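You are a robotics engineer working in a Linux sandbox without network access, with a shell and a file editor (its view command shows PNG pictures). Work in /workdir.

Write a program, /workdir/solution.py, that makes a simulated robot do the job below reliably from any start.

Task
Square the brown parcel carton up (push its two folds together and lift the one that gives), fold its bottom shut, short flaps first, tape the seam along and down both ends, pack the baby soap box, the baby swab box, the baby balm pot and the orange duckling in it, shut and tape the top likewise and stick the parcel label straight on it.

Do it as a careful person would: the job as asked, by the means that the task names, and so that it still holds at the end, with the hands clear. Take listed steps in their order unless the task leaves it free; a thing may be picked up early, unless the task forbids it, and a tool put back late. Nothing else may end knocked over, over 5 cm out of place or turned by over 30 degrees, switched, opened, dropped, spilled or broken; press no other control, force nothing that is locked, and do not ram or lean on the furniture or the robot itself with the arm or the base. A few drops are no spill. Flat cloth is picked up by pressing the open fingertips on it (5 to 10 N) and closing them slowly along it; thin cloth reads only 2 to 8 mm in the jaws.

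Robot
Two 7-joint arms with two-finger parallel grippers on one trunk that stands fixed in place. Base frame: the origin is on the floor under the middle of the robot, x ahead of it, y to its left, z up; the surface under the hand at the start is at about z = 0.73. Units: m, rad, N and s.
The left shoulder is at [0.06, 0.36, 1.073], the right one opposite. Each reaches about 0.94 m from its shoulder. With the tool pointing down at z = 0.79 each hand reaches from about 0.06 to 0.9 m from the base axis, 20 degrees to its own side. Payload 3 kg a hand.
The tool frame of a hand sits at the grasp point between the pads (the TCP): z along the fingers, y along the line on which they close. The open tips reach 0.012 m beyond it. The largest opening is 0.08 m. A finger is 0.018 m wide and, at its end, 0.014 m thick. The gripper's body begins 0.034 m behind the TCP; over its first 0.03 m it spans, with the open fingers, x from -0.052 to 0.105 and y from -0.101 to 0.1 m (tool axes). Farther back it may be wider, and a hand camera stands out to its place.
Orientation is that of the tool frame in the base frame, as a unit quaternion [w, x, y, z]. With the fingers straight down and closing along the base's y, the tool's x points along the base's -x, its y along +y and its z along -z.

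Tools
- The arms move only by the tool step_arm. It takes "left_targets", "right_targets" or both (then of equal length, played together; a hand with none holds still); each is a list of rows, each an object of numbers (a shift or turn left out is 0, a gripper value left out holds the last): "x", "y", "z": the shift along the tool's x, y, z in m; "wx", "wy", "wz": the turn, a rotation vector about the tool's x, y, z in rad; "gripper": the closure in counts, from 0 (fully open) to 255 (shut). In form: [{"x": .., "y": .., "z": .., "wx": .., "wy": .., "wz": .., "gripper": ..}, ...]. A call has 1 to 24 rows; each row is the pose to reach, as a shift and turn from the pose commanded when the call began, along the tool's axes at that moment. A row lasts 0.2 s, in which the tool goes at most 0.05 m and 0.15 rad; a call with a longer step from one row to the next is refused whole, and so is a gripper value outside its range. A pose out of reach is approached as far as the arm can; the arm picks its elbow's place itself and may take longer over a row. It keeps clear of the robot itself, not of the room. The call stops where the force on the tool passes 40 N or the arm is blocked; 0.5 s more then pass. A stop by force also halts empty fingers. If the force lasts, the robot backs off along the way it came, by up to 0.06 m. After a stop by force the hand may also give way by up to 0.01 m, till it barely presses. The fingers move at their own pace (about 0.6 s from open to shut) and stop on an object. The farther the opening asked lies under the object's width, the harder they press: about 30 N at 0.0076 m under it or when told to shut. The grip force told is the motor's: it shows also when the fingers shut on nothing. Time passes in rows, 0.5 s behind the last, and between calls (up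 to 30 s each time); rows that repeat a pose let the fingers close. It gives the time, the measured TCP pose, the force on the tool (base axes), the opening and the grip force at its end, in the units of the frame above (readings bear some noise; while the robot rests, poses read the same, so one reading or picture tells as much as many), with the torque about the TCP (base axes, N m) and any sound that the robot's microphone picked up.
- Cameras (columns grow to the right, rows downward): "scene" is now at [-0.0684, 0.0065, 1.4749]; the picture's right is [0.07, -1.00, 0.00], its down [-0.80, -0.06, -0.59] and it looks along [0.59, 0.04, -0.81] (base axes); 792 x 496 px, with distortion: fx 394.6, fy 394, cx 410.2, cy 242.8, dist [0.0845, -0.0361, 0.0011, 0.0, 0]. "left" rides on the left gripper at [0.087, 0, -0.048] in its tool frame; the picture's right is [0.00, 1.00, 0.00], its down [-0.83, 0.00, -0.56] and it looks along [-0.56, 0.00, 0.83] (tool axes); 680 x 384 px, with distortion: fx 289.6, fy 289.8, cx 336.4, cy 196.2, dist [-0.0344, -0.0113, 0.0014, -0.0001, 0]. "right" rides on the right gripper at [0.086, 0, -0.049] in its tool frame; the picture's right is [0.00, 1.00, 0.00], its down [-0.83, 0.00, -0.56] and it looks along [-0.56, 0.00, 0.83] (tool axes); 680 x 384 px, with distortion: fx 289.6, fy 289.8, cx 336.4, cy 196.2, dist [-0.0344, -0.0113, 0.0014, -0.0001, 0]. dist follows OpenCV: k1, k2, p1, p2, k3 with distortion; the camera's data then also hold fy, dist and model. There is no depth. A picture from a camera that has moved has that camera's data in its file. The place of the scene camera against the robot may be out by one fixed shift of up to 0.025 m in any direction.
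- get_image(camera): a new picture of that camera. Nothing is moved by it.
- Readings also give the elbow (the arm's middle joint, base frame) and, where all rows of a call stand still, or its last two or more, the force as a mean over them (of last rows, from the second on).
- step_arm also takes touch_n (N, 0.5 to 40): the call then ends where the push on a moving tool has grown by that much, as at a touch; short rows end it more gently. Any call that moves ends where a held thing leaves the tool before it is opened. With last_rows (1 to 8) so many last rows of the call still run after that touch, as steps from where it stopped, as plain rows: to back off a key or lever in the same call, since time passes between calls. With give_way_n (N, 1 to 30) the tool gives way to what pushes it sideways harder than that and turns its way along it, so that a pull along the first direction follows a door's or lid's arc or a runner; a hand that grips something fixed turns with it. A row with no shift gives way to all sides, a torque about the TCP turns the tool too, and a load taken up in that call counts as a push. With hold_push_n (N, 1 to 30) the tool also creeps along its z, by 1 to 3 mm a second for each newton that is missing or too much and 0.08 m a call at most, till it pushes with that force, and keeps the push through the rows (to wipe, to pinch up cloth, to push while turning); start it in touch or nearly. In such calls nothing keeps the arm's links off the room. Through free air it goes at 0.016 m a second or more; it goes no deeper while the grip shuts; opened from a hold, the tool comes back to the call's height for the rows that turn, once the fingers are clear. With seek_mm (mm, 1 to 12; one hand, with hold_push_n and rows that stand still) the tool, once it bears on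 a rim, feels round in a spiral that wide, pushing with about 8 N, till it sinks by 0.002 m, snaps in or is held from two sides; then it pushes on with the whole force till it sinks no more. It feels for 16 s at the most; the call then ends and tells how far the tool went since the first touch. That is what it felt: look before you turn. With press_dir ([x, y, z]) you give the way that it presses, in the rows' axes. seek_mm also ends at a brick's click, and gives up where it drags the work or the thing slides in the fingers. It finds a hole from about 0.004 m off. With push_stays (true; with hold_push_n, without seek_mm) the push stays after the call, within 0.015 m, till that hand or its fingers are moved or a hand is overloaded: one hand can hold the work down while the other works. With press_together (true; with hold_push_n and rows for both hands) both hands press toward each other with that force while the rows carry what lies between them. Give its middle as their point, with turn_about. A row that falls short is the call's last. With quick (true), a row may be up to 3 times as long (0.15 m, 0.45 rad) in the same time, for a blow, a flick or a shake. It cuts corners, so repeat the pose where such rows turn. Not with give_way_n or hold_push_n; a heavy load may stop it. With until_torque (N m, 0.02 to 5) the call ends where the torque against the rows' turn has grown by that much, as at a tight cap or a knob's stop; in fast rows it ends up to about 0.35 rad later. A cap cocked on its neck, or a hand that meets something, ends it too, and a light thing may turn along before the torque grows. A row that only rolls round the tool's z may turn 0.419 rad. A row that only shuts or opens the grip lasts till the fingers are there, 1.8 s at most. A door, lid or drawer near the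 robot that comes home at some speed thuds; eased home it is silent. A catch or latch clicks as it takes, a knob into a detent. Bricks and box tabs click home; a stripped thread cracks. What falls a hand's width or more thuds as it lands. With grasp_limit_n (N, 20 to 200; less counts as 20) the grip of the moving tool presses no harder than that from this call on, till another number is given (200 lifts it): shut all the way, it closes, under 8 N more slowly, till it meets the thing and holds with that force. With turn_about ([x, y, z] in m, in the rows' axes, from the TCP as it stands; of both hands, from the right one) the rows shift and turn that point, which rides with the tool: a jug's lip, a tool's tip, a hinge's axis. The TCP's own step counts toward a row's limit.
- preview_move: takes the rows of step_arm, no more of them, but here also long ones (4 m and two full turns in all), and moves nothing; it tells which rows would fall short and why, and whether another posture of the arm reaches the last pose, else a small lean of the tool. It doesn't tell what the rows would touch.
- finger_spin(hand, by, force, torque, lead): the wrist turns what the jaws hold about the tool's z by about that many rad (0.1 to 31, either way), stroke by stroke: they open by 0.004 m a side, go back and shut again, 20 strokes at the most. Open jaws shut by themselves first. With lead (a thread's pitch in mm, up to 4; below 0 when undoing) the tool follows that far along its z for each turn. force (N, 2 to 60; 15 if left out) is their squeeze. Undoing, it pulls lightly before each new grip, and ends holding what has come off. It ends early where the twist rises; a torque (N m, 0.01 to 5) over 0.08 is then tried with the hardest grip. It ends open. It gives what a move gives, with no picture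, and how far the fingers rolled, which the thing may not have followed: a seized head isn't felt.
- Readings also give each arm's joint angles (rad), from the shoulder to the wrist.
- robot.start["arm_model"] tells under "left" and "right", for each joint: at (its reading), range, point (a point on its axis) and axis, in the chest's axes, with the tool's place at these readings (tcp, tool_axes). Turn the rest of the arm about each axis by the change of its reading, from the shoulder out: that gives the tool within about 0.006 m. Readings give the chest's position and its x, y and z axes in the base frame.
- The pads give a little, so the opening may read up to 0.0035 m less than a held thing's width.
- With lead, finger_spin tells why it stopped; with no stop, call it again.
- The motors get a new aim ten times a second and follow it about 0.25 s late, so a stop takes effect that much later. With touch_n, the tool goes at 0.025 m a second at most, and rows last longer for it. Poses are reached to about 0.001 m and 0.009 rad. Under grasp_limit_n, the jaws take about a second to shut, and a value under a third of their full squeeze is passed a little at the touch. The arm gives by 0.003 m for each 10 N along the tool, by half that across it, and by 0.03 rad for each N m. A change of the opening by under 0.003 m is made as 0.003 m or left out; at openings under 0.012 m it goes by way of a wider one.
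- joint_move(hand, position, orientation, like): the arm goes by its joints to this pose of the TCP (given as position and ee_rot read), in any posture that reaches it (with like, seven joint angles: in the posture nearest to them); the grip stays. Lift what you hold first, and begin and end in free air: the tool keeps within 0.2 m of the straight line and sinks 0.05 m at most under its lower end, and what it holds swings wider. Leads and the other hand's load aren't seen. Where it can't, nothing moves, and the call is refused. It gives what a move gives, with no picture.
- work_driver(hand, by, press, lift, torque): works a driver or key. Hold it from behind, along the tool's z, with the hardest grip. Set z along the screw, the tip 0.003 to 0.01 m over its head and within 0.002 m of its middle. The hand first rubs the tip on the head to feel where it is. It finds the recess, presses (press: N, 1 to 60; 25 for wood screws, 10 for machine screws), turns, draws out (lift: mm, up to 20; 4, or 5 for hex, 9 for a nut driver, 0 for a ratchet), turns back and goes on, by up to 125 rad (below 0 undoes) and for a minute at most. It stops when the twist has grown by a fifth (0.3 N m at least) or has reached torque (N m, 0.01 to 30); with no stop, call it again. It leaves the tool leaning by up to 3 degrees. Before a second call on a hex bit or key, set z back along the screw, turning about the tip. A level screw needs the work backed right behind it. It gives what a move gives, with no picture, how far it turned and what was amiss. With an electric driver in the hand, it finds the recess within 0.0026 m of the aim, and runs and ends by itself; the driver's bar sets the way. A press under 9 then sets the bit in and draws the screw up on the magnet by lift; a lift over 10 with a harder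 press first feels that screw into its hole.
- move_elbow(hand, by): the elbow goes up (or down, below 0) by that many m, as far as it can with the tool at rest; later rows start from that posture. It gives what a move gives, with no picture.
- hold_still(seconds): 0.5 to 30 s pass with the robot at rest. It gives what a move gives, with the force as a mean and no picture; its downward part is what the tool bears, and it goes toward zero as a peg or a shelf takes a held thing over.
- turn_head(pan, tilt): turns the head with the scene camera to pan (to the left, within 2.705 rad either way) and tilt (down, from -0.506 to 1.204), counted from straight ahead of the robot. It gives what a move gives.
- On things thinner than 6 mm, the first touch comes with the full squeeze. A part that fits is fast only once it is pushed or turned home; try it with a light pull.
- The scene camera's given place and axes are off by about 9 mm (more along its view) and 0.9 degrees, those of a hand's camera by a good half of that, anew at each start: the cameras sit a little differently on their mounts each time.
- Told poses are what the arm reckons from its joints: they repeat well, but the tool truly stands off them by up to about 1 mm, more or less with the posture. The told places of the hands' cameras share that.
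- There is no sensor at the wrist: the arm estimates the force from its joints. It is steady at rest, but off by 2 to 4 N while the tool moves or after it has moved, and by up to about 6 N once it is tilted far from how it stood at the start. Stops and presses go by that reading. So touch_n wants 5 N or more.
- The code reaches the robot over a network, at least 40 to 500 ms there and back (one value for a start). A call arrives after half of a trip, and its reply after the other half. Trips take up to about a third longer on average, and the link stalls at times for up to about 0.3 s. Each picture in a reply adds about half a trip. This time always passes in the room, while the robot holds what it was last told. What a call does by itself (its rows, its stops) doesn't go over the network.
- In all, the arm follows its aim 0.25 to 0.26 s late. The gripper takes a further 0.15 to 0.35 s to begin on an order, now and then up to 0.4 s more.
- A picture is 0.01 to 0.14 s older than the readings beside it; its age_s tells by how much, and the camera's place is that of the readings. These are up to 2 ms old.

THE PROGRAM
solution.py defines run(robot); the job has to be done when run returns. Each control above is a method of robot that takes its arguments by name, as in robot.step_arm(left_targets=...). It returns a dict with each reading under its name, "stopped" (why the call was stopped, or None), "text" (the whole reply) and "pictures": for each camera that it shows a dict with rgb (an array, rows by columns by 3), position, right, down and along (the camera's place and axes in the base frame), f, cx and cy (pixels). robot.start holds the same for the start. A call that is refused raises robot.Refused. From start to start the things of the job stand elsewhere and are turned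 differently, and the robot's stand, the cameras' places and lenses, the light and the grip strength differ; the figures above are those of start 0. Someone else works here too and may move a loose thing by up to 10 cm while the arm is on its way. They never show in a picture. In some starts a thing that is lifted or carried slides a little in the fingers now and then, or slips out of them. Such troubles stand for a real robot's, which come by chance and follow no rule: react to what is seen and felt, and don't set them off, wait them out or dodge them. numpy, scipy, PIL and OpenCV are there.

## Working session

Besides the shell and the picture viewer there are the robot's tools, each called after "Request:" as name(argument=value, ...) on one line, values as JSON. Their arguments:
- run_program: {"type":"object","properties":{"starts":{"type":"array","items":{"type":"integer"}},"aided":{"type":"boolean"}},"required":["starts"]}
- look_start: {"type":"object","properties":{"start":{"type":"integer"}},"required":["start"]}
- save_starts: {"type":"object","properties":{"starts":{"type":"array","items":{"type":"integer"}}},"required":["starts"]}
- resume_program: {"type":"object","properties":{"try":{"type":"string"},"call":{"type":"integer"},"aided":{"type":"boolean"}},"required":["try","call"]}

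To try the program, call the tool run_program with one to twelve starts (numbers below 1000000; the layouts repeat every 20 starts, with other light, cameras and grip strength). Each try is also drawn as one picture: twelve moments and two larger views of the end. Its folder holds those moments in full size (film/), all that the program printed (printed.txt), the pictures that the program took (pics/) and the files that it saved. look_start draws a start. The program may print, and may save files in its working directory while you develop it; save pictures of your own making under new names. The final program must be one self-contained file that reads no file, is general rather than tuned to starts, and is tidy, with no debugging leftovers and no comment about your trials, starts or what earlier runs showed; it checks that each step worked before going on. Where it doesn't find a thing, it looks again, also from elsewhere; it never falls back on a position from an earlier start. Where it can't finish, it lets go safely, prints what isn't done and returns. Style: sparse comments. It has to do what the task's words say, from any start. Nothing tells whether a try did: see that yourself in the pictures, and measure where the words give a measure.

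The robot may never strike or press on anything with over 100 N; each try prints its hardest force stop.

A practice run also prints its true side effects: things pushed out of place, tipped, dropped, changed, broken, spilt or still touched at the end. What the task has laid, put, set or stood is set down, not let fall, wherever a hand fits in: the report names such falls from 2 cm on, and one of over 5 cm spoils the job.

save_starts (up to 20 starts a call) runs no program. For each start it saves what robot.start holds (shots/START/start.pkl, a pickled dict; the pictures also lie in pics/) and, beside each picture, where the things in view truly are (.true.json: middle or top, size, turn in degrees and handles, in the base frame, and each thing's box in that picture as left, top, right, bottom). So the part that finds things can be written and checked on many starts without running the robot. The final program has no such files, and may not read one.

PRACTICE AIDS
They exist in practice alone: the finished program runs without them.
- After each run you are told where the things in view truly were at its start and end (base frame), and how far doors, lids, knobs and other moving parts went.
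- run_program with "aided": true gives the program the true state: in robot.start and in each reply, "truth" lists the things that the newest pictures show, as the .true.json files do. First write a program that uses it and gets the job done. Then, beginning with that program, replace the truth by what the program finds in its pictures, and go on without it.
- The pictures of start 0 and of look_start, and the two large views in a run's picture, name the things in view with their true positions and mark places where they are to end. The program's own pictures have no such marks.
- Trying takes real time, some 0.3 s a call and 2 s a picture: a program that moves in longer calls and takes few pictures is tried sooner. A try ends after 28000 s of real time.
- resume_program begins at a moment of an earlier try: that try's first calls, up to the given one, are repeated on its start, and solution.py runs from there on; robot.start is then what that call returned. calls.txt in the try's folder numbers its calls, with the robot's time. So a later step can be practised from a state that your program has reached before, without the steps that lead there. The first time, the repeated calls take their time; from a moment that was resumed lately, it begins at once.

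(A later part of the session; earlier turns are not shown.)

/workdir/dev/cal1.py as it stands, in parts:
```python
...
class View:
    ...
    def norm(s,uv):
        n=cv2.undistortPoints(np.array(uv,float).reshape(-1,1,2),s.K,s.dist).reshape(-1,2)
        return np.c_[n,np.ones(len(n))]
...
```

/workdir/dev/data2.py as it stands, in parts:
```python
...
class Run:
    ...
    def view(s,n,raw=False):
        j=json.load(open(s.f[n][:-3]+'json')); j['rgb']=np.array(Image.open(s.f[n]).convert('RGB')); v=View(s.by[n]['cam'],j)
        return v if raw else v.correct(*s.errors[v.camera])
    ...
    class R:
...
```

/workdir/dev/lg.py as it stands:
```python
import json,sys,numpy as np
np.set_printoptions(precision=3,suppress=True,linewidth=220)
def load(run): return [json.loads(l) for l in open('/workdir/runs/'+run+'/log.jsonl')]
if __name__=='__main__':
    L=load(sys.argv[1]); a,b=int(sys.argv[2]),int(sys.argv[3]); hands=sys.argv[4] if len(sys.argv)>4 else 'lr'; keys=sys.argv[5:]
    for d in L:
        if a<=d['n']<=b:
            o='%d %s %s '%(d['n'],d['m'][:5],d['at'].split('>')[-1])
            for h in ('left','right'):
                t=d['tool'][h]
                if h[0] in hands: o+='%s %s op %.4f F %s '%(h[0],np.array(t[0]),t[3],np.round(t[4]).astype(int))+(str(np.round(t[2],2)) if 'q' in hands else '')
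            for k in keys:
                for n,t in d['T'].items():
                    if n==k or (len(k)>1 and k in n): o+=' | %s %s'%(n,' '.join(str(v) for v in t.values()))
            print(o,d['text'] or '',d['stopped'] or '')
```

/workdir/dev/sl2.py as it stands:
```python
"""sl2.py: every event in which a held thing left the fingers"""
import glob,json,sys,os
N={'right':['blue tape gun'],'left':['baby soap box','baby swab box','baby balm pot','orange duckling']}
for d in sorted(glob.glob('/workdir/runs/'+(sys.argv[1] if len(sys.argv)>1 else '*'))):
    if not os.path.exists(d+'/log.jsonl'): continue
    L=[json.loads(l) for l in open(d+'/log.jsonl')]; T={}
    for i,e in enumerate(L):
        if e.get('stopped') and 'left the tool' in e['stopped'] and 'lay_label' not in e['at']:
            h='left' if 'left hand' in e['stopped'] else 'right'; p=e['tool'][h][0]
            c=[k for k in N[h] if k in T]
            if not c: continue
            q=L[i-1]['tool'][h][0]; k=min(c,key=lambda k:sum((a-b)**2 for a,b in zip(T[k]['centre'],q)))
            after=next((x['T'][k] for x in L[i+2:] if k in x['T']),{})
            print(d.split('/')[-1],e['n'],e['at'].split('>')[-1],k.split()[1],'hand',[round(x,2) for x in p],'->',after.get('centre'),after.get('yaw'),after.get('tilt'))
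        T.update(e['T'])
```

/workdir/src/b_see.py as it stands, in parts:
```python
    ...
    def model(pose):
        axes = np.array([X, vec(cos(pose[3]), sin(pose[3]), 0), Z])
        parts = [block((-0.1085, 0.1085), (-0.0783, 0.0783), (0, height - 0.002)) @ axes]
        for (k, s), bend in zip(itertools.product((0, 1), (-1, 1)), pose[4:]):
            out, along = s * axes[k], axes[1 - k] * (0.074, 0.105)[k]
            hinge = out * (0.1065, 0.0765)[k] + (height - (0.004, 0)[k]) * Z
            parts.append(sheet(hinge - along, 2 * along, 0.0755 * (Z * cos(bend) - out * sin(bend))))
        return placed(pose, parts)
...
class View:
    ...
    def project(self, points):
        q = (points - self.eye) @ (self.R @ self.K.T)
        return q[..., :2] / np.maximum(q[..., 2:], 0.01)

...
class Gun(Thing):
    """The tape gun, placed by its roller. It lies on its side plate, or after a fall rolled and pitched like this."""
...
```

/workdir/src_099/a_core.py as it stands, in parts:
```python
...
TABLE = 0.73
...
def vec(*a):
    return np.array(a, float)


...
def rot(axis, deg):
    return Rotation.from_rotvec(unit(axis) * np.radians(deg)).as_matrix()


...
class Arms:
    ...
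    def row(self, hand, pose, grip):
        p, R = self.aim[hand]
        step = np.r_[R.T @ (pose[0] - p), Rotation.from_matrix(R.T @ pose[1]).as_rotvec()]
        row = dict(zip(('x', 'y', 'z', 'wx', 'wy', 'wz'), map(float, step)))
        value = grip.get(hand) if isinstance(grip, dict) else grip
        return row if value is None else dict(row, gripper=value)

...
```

```bash
cd /workdir; python3 dev/sl2.py '09*' | grep -i tape; python3 dev/sl2.py '08*' | grep -i tape; cat runs/100_start126/full.txt | head -40; ls runs/100_start126 runs/100_start126/pics | head -60
```

```text
090_start95 252 put_gun:939 tape hand [0.48, -0.63, 0.86] -> [0.534, -0.65, 0.759] -2.0 0
090_start95 685 take_gun:935 tape hand [0.48, -0.65, 0.83] -> [0.517, -0.645, 0.759] 14.0 0
090_start95 699 take_gun:935 tape hand [0.48, -0.67, 0.86] -> [0.508, -0.695, 0.759] 24.0 0
090_start98 224 take_gun:935 tape hand [0.47, -0.63, 0.83] -> [0.506, -0.619, 0.759] 6.0 0
093_start81 254 put_gun:941 tape hand [0.5, -0.6, 1.01] -> [0.471, -0.487, 0.779] -13.0 90
095_start106 43 put_gun:941 tape hand [0.49, -0.57, 0.85] -> [0.548, -0.57, 0.759] -7.0 0
095_start106 252 tape:1293 tape hand [0.67, -0.11, 1.09] -> [0.871, -0.016, 0.757] -101.0 176
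099_start121 221 tape:1295 tape hand [0.5, -0.67, 0.9] -> [0.566, -0.715, 0.759] 18.0 0
099_start126 220 tape:1295 tape hand [0.67, -0.34, 1.12] -> [0.762, -0.286, 0.779] -147.0 90
099_start131 242 tape:1319 tape hand [0.55, -0.41, 1.16] -> [0.7, -0.291, 0.757] -91.0 176
087_start63 234 put_gun:906 tape hand [0.47, -0.61, 0.86] -> [0.546, -0.604, 0.759] 5.0 0
089_start45 557 tape:1289 tape hand [0.52, -0.56, 0.91] -> [0.473, -0.603, 0.759] 10.0 0
== 4 tape the bottom call 224 t=431
  229 find carton 0.473 -0.167 28 91 85 83 48 55 err 1 0 -2 1 -2 -4 1 4 share 0.76
  253 find gun 0.625 -0.335 -147 err 9 -14 0 share 0.72
== 4 tape the bottom call 259 t=534
  264 find carton 0.472 -0.167 29 89 86 82 49 59 err 0 0 -1 -1 -1 -5 2 8 share 0.79
  288 find gun 0.628 -0.328 -149 err 7 -16 0 share 0.58
== 4 tape the bottom call 294 t=637
  299 find carton 0.472 -0.167 30 88 84 82 51 57 err -0 0 -0 -2 -3 -5 4 6 share 0.68
  323 find gun 0.639 -0.332 -143 err 9 -13 -0 share 0.77
== 4 tape the bottom call 329 t=738
  334 find carton 0.472 -0.167 29 89 84 82 49 56 err -0 0 -1 -0 -3 -5 2 4 share 0.77
  358 find gun 0.644 -0.331 -143 err 10 -13 -1 share 0.76
== 4 tape the bottom call 364 t=841
  369 find carton 0.472 -0.168 29 90 85 82 49 54 err -0 -1 -1 -0 -2 -5 2 3 share 0.75
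  393 find gun 0.650 -0.338 -141 err 10 -14 0 share 0.75
== 4 tape the bottom call 399 t=941
  404 find carton 0.472 -0.168 29 89 86 84 49 55 err 0 -0 -1 -0 -1 -3 1 3 share 0.76
  428 find gun 0.655 -0.341 -140 err 10 -12 -1 share 0.80
== 4 tape the bottom call 434 t=1045
  439 find carton 0.472 -0.168 29 89 84 84 47 59 err 0 -0 -1 -1 -3 -3 0 8 share 0.71
  463 find gun 0.661 -0.345 -138 err 10 -13 -0 share 0.79
== 4 tape the bottom call 470 t=1146
  475 find carton 0.472 -0.168 30 88 84 83 51 56 err -0 -0 -0 -2 -3 -4 4 4 share 0.71
  499 find gun 0.634 -0.343 -142 err 10 -12 -1 share 0.78
== 4 tape the bottom call 505 t=1249
  510 find carton 0.472 -0.167 29 88 85 83 48 59 err 0 -0 -1 -1 -1 -4 1 8 share 0.77
  534 find gun 0.651 -0.330 -142 err 10 -12 -0 share 0.76
== 4 tape the bottom call 540 t=1353
  545 find carton 0.472 -0.168 29 90 86 83 55 53 err 0 -0 -1 0 -1 -4 8 2 share 0.75
  569 find gun 0.659 -0.335 -140 err 10 -12 -0 share 0.79
== 4 tape the bottom call 576 t=1457
  581 find carton 0.472 -0.168 29 89 85 83 50 58 err 0 -0 -1 -0 -1 -4 2 6 share 0.74
  605 find gun 0.665 -0.343 -139 err 11 -12 -1 share 0.78
== 4 tape the bottom call 612 t=1562
  617 find carton 0.472 -0.167 29 89 84 83 48 58 err 0 -0 -1 -1 -3 -4 1 7 share 0.74
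  641 find gun 0.671 -0.348 -138 err 11 -15 0 share 0.75
== 4 tape the bottom call 648 t=1666
  653 find carton 0.472 -0.167 29 89 85 83 49 54 err -0 0 -1 -1 -2 -5 1 3 share 0.74
  677 find gun 0.656 -0.334 -143 err 10 -15 0 share 0.77
== 4 tape the bottom call 684 t=1769
runs/100_start126:
calls.txt
film
film.png
full.txt
log.jsonl
pics
printed.txt
solution.py
state_4_224.pkl
state_4_259.pkl
state_4_294.pkl
state_4_329.pkl
state_4_364.pkl
state_4_399.pkl
state_4_434.pkl
state_4_470.pkl
state_4_505.pkl
state_4_540.pkl
state_4_576.pkl
state_4_612.pkl
state_4_648.pkl
state_4_684.pkl
state_4_719.pkl
state_4_754.pkl

runs/100_start126/pics:
267_right.json
267_right.png
269_right.json
269_right.png
272_right.json
272_right.png
275_right.json
275_right.png
279_right.json
279_right.png
282_right.json
282_right.png
284_right.json
284_right.png
286_right.json
286_right.png
288_right.json
288_right.png
290_right.json
290_right.png
293_right.json
293_right.png
295_right.json
295_right.png
305_right.json
305_right.png
307_right.json
307_right.png
310_right.json
310_right.png
313_right.json
313_right.png
316_right.json
```

```bash
cd /workdir; cat dev/pic.py dev/mont.py; cat /tmp/g1.py; sed -n 1,60p dev/data2.py
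```

```text
"""pic.py RUN CALL...: path of the picture taken at these get_image calls"""
import sys,glob,json,numpy as np
def pic(run,n):
    d=next(d for d in map(json.loads,open('/workdir/runs/%s/log.jsonl'%run)) if d['n']==n)
    c=[f for f in sorted(glob.glob('/workdir/runs/%s/pics/*_%s.json'%(run,d['cam']))) if np.allclose(json.load(open(f))['position'],d['pos'],atol=2e-5)]
    L=[e['n'] for e in map(json.loads,open('/workdir/runs/%s/log.jsonl'%run)) if e.get('cam')==d['cam']]
    A=sorted(glob.glob('/workdir/runs/%s/pics/*_%s.png'%(run,d['cam'])),key=lambda f:int(f.split('/')[-1].split('_')[0]))
    return A[len(A)-len(L)+L.index(n)]
if __name__=='__main__': print(*[pic(sys.argv[1],int(n)) for n in sys.argv[2:]])
import sys,cv2,numpy as np
# mont.py out cols scale [rot] files...
out=sys.argv[1]; cols=int(sys.argv[2]); sc=float(sys.argv[3]); fs=sys.argv[4:]
ims=[]
for f in fs:
    r=f.endswith(':r'); f=f[:-2] if r else f
    im=cv2.imread(f)
    if r: im=im[::-1,::-1].copy()
    im=cv2.resize(im,None,fx=sc,fy=sc,interpolation=cv2.INTER_CUBIC if sc>1 else cv2.INTER_AREA)
    cv2.putText(im,f.split('/')[-1][:-4],(4,14),0,0.5,(0,255,255),1)
    ims.append(im)
H=max(i.shape[0] for i in ims);W=max(i.shape[1] for i in ims)
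rows=(len(ims)+cols-1)//cols
G=np.zeros((rows*H,cols*W,3),np.uint8)
for k,i in enumerate(ims): G[k//cols*H:k//cols*H+i.shape[0],k%cols*W:k%cols*W+i.shape[1]]=i
cv2.imwrite(out,G)
exec(open('/workdir/dev/data2.py').read())
import time
out=[]
for name,a,b in (('099_start126',229,252),('099_start131',590,613),('095_start106',262,280),('099_start128',1,40)):
    r=Run(name); N=[e['n'] for e in r.L if e['m']=='get_image' and e['cam']=='right' and a<=e['n']<=b and (a==1 or 'find' in e['at'])]
    if a>1: N=[n for n in N if r.by[n]['pos'][2]>1.15]
    else: N=N[:4]
    vs=[r.view(n) for n in N]; print(name,N)
    T=[e['T']['blue tape gun'] for e in r.L if 'blue tape gun' in e['T'] and e['n']<=b][-1]; print('  true',T)
    F=Gun(vec(0.65,-0.66,0)).fallen(); res=[]
    for f in F:
        t=time.time(); p,s=f.match(vs,0.65); res.append((s,f,p)); print('  ',f.roll,p,'%.2f'%s,'%.0fs'%(time.time()-t))
    s,f,p=max(res,key=lambda x:x[0]); row=[]
    for v in (vs[-2:]*2)[:2]+(vs*2)[:2]:
        im=v.rgb[...,::-1].copy(); m=v.silhouette(f.model(p))[0]; cv2.drawContours(im,cv2.findContours(m,1,1)[0],-1,(0,255,0),1)
        c=v.project(np.vstack(f.model(p)).mean(0)); row.append(cv2.resize(cv2.getRectSubPix(im,(240,200),tuple(map(float,c))),(360,300)))
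    out.append(np.hstack(row))
cv2.imwrite('/tmp/m.png',np.vstack(out))
import json,glob,pickle,os,sys,numpy as np
from PIL import Image
for f in ('a_core','b_see','c_job'): exec(compile(open('/workdir/src/%s.py'%f).read(),f,'exec'))
_s=open('/workdir/src/shadow.py').read(); exec(_s[_s.index('def _box_pose'):_s.index('def run(robot)')])
np.set_printoptions(precision=3,suppress=True,linewidth=200)
class Run:
    def __init__(s,name):
        s.d='/workdir/runs/'+name; s.name=name; s.L=[json.loads(l) for l in open(s.d+'/log.jsonl')]
        st=sorted(glob.glob(s.d+'/state_*.pkl'),key=lambda f:int(f[:-4].split('_')[-1]))[-1]; s.state=pickle.load(open(st,'rb')); s.errors=s.state['errors']; s.f={}
        for c in SIDE:
            N=[e['n'] for e in s.L if e.get('cam')==c]; A=sorted(glob.glob(s.d+'/pics/*_%s.png'%c),key=lambda f:int(f.split('/')[-1].split('_')[0]))
            s.f.update(zip(N,A[len(A)-len(N):]))
        s.by={e['n']:e for e in s.L}
    def view(s,n,raw=False):
        j=json.load(open(s.f[n][:-3]+'json')); j['rgb']=np.array(Image.open(s.f[n]).convert('RGB')); v=View(s.by[n]['cam'],j)
        return v if raw else v.correct(*s.errors[v.camera])
    def finds(s,fn='find'):
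        """(key, guess, calls, truth) of each find or confirm"""
        cur=None; T={}
        for e in s.L:
            T=dict(T,**e['T'])
            inside=(fn+':') in e['at'] and (fn!='find' or 'look' in e['at'])
            if e['m']=='get_image' and inside:
                if cur and cur[0:2]==tuple(e['tag']) and e['n']-cur[2][-1]<=5: cur[2].append(e['n']); cur[3].update(e['T'])
                else:
                    if cur: yield cur
                    cur=(*e['tag'],[e['n']],dict(e['T']))
        if cur: yield cur
def things():
    class R:
        start={h+k:v for h in SIDE for k,v in (('_position',[0,0,0]),('_ee_rot',[1,0,0,0]))}
    j=Job(R); return dict(flat=j.flat,inverted=j.inverted,upright=j.upright,gun=j.gun,label=j.label,**{g.name:g for g in j.gifts})
def runs(*g): return [Run(os.path.basename(d)) for p in g for d in sorted(glob.glob('/workdir/runs/'+p)) if os.path.exists(d+'/log.jsonl')]
```

```bash
cd /workdir; python3 dev/lg.py 100_start126 225 259 r tape | cut -c1-200; python3 dev/mont.py /tmp/m.png 3 0.8 $(python3 dev/pic.py 100_start126 $(python3 - <<'E'
import json
print(*[e['n'] for e in map(json.loads,open('/workdir/runs/100_start126/log.jsonl')) if e['m']=='get_image' and 260<e['n']<290][:12])
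E
))
```

```text
225 joint look:747 r [ 0.558 -0.253  1.168] op 0.0000 F [-2 -2 -2]  | blue tape gun [0.762, -0.286, 0.779] -147.0 90  
226 step_ look:747 r [ 0.558 -0.254  1.168] op 0.0799 F [-3 -1 -1]  | blue tape gun [0.762, -0.286, 0.779] -147.0 90  
227 get_i snap:739 r [ 0.558 -0.254  1.168] op 0.0799 F [-3 -1 -1]  | blue tape gun [0.762, -0.286, 0.779] -147.0 90  
228 joint look:747 r [ 0.387 -0.082  1.168] op 0.0799 F [-1 -2 -1]   
229 get_i snap:739 r [ 0.387 -0.082  1.168] op 0.0799 F [-1 -2 -1]   
230 joint look:747 r [ 0.71  -0.339  1.08 ] op 0.0799 F [-2  0 -1]  | blue tape gun [0.762, -0.286, 0.779] -147.0 90  
231 step_ look:747 r [ 0.709 -0.339  1.075] op 0.0799 F [-1 -1  0]  | blue tape gun [0.762, -0.286, 0.779] -147.0 90  
232 get_i snap:739 r [ 0.709 -0.339  1.075] op 0.0799 F [-1 -1  0]  | blue tape gun [0.762, -0.286, 0.779] -147.0 90  
233 step_ look:747 r [ 0.71  -0.339  1.08 ] op 0.0799 F [-2 -1 -2]  | blue tape gun [0.762, -0.286, 0.779] -147.0 90  
234 joint look:747 r [ 0.707 -0.335  1.081] op 0.0799 F [-1  0 -2]  | blue tape gun [0.762, -0.286, 0.779] -147.0 90  
235 get_i snap:739 r [ 0.707 -0.335  1.081] op 0.0799 F [-1  0 -2]  | blue tape gun [0.762, -0.286, 0.779] -147.0 90  
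236 joint look:747 r [ 0.71  -0.339  1.08 ] op 0.0799 F [-2 -1 -2]  | blue tape gun [0.762, -0.286, 0.779] -147.0 90  
237 step_ look:747 r [ 0.71  -0.339  1.076] op 0.0799 F [-1 -1 -1]  | blue tape gun [0.762, -0.286, 0.779] -147.0 90  
238 get_i snap:739 r [ 0.71  -0.339  1.076] op 0.0799 F [-1 -1 -1]  | blue tape gun [0.762, -0.286, 0.779] -147.0 90  
239 step_ look:747 r [ 0.71  -0.339  1.08 ] op 0.0799 F [-2 -1 -3]  | blue tape gun [0.762, -0.286, 0.779] -147.0 90  
240 joint look:747 r [ 0.707 -0.335  1.081] op 0.0799 F [-1 -1 -2]  | blue tape gun [0.762, -0.286, 0.779] -147.0 90  
241 get_i snap:739 r [ 0.707 -0.335  1.081] op 0.0799 F [-1 -1 -2]  | blue tape gun [0.762, -0.286, 0.779] -147.0 90  
242 joint look:747 r [ 0.705 -0.339  1.123] op 0.0799 F [-2 -1 -2]  | blue tape gun [0.762, -0.286, 0.779] -147.0 90  
243 get_i snap:739 r [ 0.705 -0.339  1.123] op 0.0799 F [-2 -1 -2]  | blue tape gun [0.762, -0.286, 0.779] -147.0 90  
244 joint look:747 r [ 0.712 -0.326  1.123] op 0.0799 F [-2  0 -1]  | blue tape gun [0.762, -0.286, 0.779] -147.0 90  
245 get_i snap:739 r [ 0.712 -0.326  1.123] op 0.0799 F [-2  0 -1]  | blue tape gun [0.762, -0.286, 0.779] -147.0 90  
246 joint look:747 r [ 0.632 -0.08   1.123] op 0.0799 F [-1 -1 -1]   
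247 get_i snap:739 r [ 0.632 -0.08   1.123] op 0.0799 F [-1 -1 -1]   
248 joint look:747 r [ 0.62  -0.067  1.123] op 0.0799 F [-1  0 -2]   
249 get_i snap:739 r [ 0.62  -0.067  1.123] op 0.0799 F [-1  0 -2]   
250 joint look:747 r [ 0.694 -0.287  1.101] op 0.0799 F [-1  0 -1]  | blue tape gun [0.762, -0.286, 0.779] -147.0 90  
251 get_i snap:739 r [ 0.694 -0.287  1.101] op 0.0799 F [-1  0 -1]  | blue tape gun [0.762, -0.286, 0.779] -147.0 90  
252 joint look:747 r [ 0.779 -0.271  1.108] op 0.0799 F [-2 -1 -3]  | blue tape gun [0.762, -0.286, 0.779] -147.0 90  
253 get_i snap:739 r [ 0.779 -0.271  1.108] op 0.0799 F [-2 -1 -3]  | blue tape gun [0.762, -0.286, 0.779] -147.0 90  
254 joint drag:1008 r [ 0.73  -0.307  1.079] op 0.0799 F [ 0 -1 -1]  | blue tape gun [0.762, -0.286, 0.779] -147.0 90  
255 step_ drag:1008 r [ 0.73  -0.307  0.896] op 0.0000 F [-2 -1  0]  | blue tape gun [0.762, -0.286, 0.779] -147.0 90  
256 step_ drag:1009 r [ 0.73  -0.307  0.849] op 0.0000 F [-1 -1  0]  | blue tape gun [0.762, -0.286, 0.779] -147.0 90  stopped in row 14 (right hand): the force on the tool changed by as much as was a
257 step_ drag:1012 r [ 0.571 -0.456  0.846] op 0.0000 F [ 0  0 -2]  | blue tape gun [0.768, -0.282, 0.783] -149.0 90  
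258 step_ drag:1012 r [ 0.432 -0.613  0.846] op 0.0000 F [ 0  0 -2]   
259 step_ drag:1014 r [ 0.432 -0.613  1.08 ] op 0.0000 F [-1  0 -2]   
```

View /tmp/m.png

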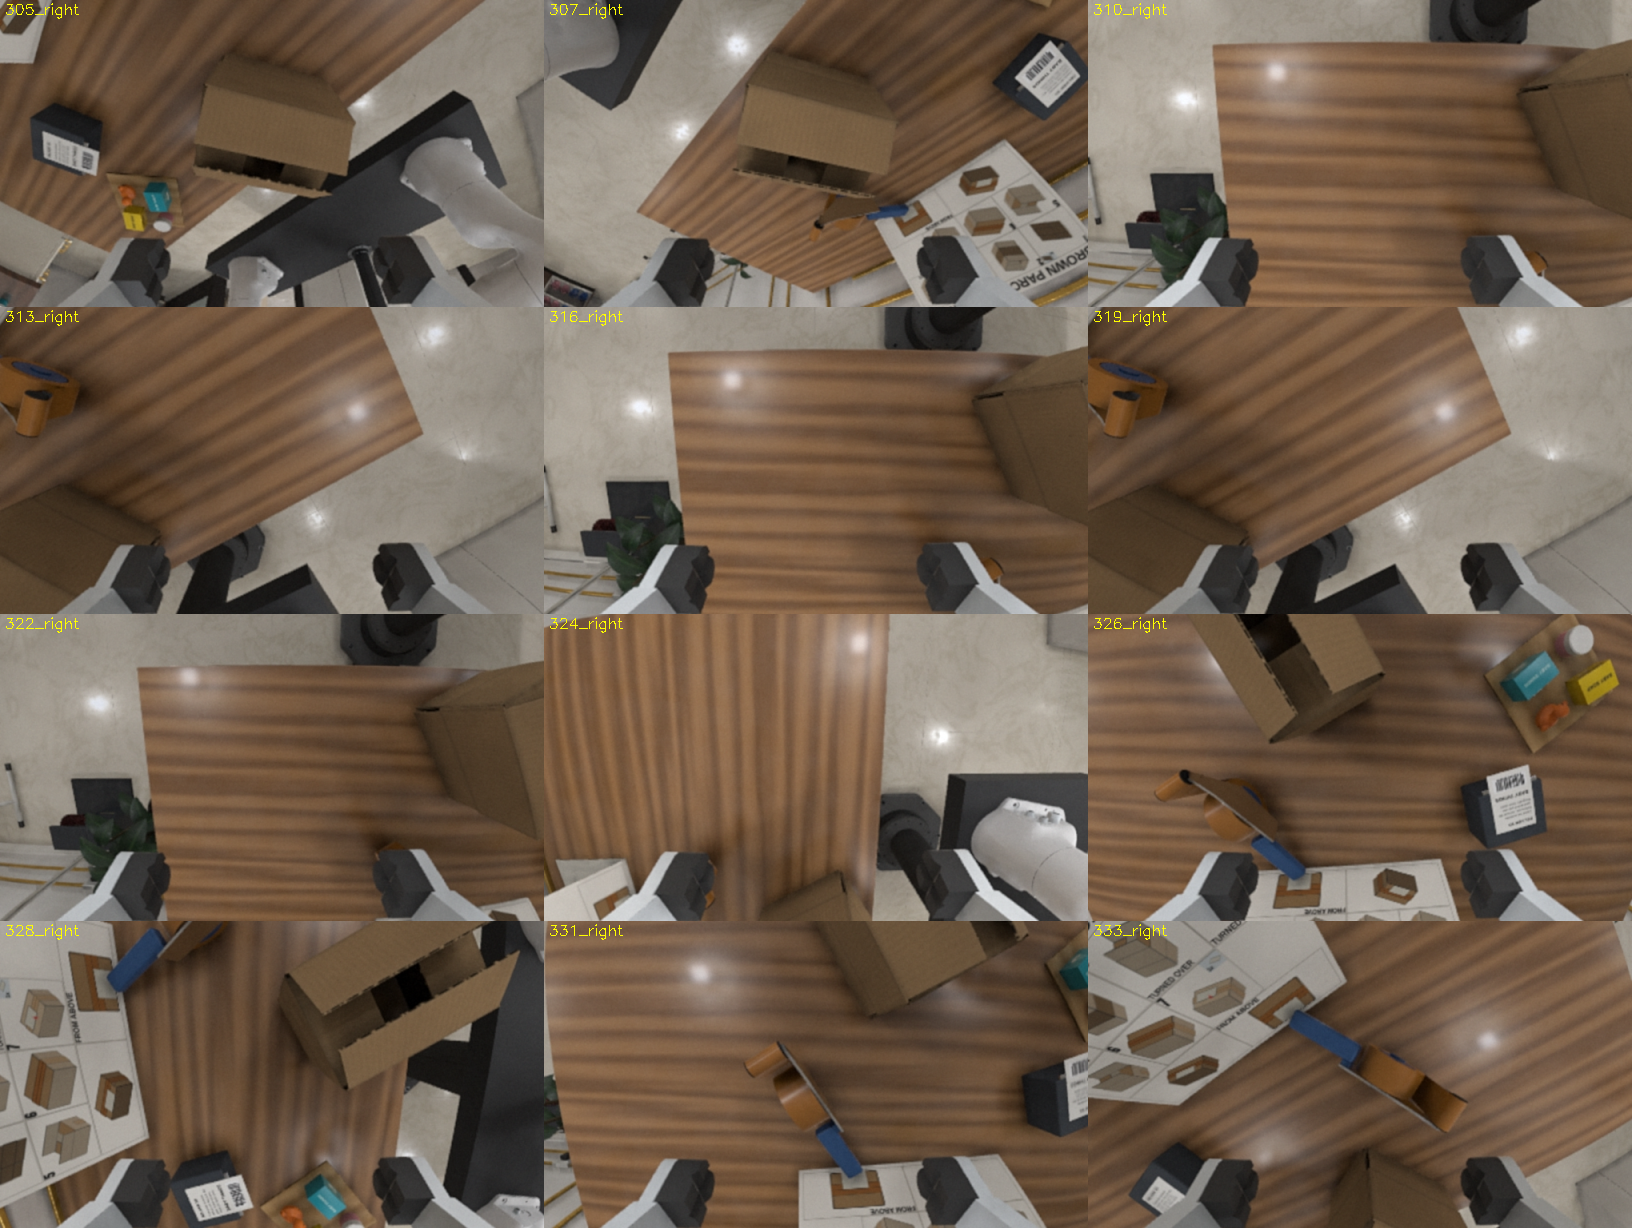

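```bash
cd /workdir; cat > /tmp/g2.py <<'E'
exec(open('/workdir/dev/data2.py').read())
r=Run('100_start126'); N=[e['n'] for e in r.L if e['m']=='get_image' and 'blue tape gun' in e['T'] and e['n']<300]
print(N)
g=Gun(vec(0.625,-0.335,-147),-90,21); row=[]
for n in N[:12]:
    v=r.view(n); c=v.project(np.vstack(g.model(g.pose)).mean(0)+vec(-0.03,-0.02,0))
    im=v.rgb[...,::-1].copy(); row.append(cv2.resize(cv2.getRectSubPix(im,(260,200),tuple(map(float,c))),(520,400),interpolation=cv2.INTER_CUBIC))
    cv2.putText(row[-1],str(n),(4,14),0,0.5,(0,255,255),1)
while len(row)%3: row.append(row[0]*0)
cv2.imwrite('/tmp/m.png',np.vstack([np.hstack(row[i:i+3]) for i in range(0,len(row),3)]))
E
python3 /tmp/g2.py; ls runs/100_start126/film
```

```text
[227, 232, 235, 238, 241, 243, 245, 251, 253, 262, 286, 288, 297]
00_0s.png
01_59s.png
02_110s.png
03_157s.png
04_259s.png
05_408s.png
06_683s.png
07_915s.png
08_1133s.png
09_1357s.png
10_1741s.png
11_2072s.png
```

View /tmp/m.png

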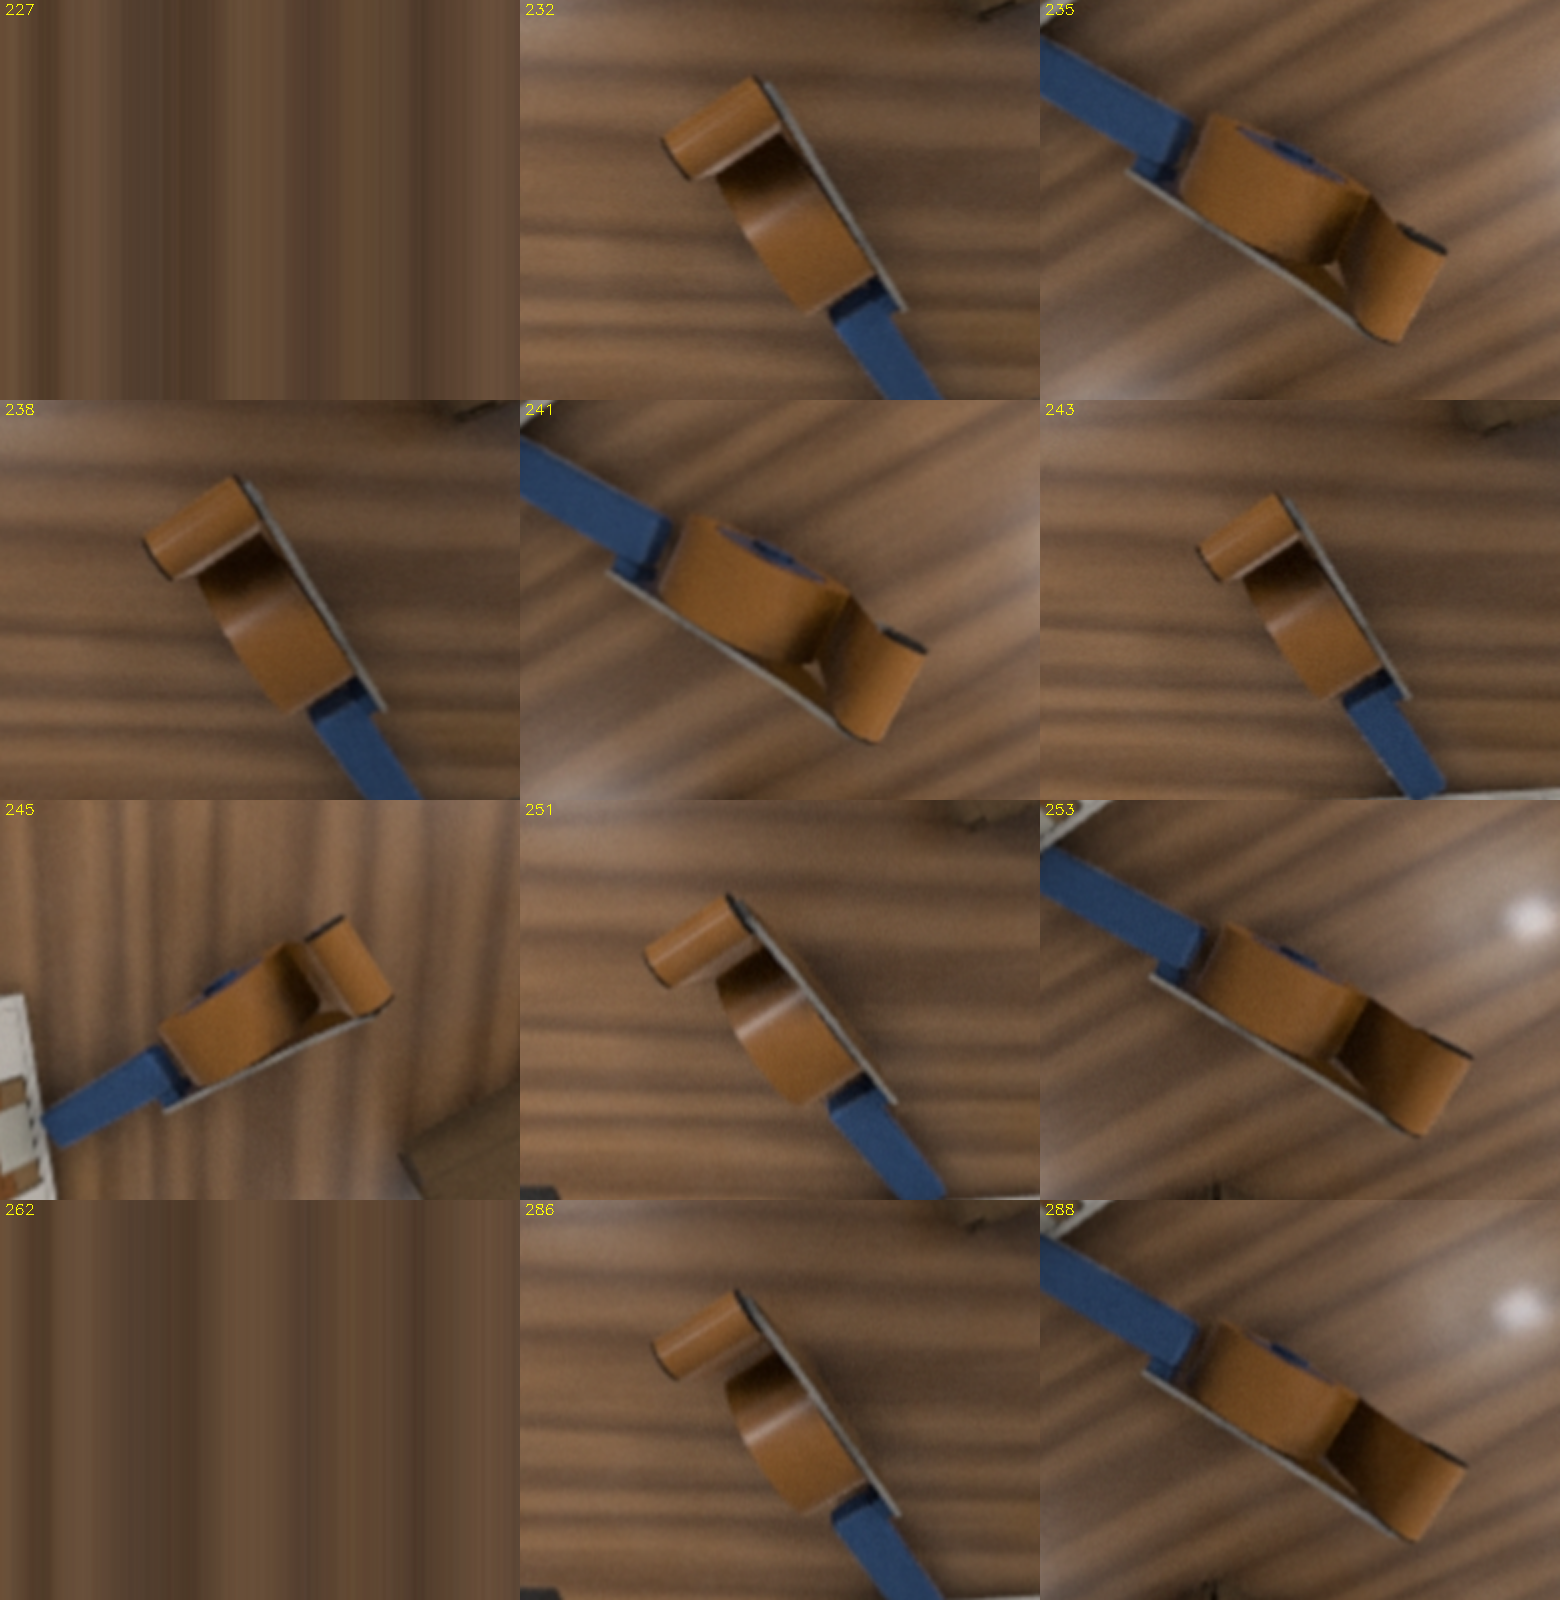

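```bash
cd /workdir; cat > /tmp/g3.py <<'E'
exec(open('/workdir/dev/data2.py').read())
row=[]
for name,lo in (('099_start131',245),('095_start106',256)):
    r=Run(name); N=[e['n'] for e in r.L if e['m']=='get_image' and 'blue tape gun' in e['T'] and e['n']>lo and e['cam']=='right']
    T=r.by[N[0]]['T']['blue tape gun']; c=vec(*T['centre']); print(name,T,len(N))
    def sc(n):
        v=r.view(n); return np.linalg.norm(v.project(c)-(340,170))
    for n in sorted(N[:40],key=sc)[:2]:
        v=r.view(n); R=rot(Z,T['yaw']); g=np.stack(np.meshgrid(np.linspace(-0.2,0.2,800),np.linspace(0.1,-0.1,400),[0]),-1)[:,:,0]
        P=vec(c[0],c[1],TABLE+0.057)+g@R.T; px=v.project(P).astype(np.float32)
        im=cv2.remap(v.rgb[...,::-1].copy(),px[...,0],px[...,1],cv2.INTER_CUBIC)
        for k in range(0,800,40): im[::4,k]=(0,255,255)
        for k in range(0,400,40): im[k,::4]=(0,255,255)
        row.append(im)
cv2.imwrite('/tmp/m.png',np.vstack([np.hstack(row[:2]),np.hstack(row[2:])]))
E
python3 /tmp/g3.py
```

```text
099_start131 {'centre': [0.7, -0.291, 0.757], 'yaw': -91.0, 'tilt': 176} 54Traceback (most recent call last):
  File "/tmp/g3.py", line 5, in <module>
    T=r.by[N[0]]['T']['blue tape gun']; c=vec(*T['centre']); print(name,T,len(N))
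           ~^^^
IndexError: list index out of range
```

View /tmp/m.png

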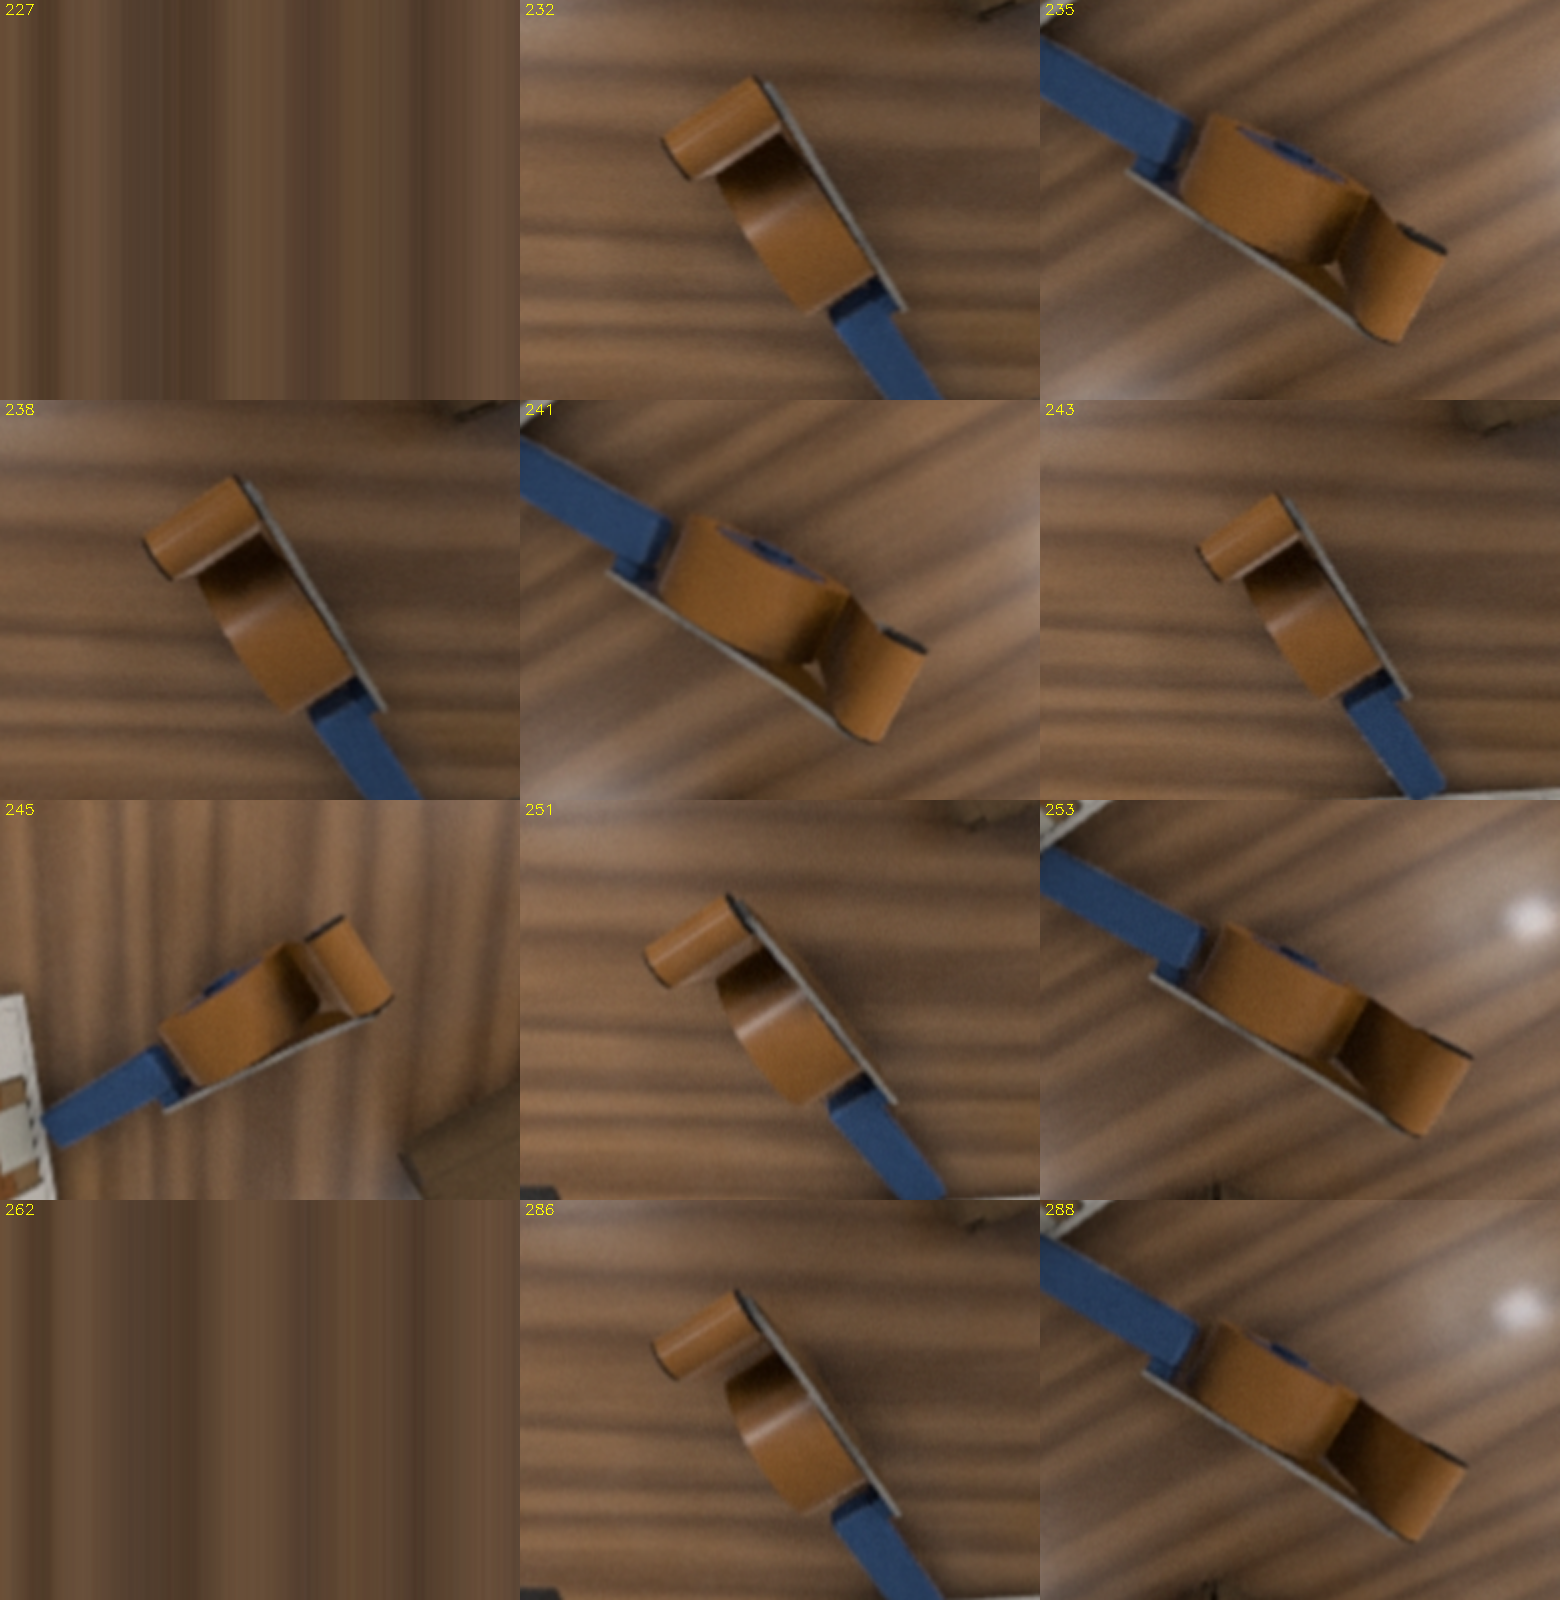

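```bash
cd /workdir; sed -i "s/(('099_start131',245),('095_start106',256))/(('099_start131',245),)/; s/\[:2\]:/[:1]:/; s/np.vstack(\[np.hstack(row\[:2\]),np.hstack(row\[2:\])\])/row[0]/" /tmp/g3.py; python3 /tmp/g3.py
```

```text
099_start131 {'centre': [0.7, -0.291, 0.757], 'yaw': -91.0, 'tilt': 176} 54
```

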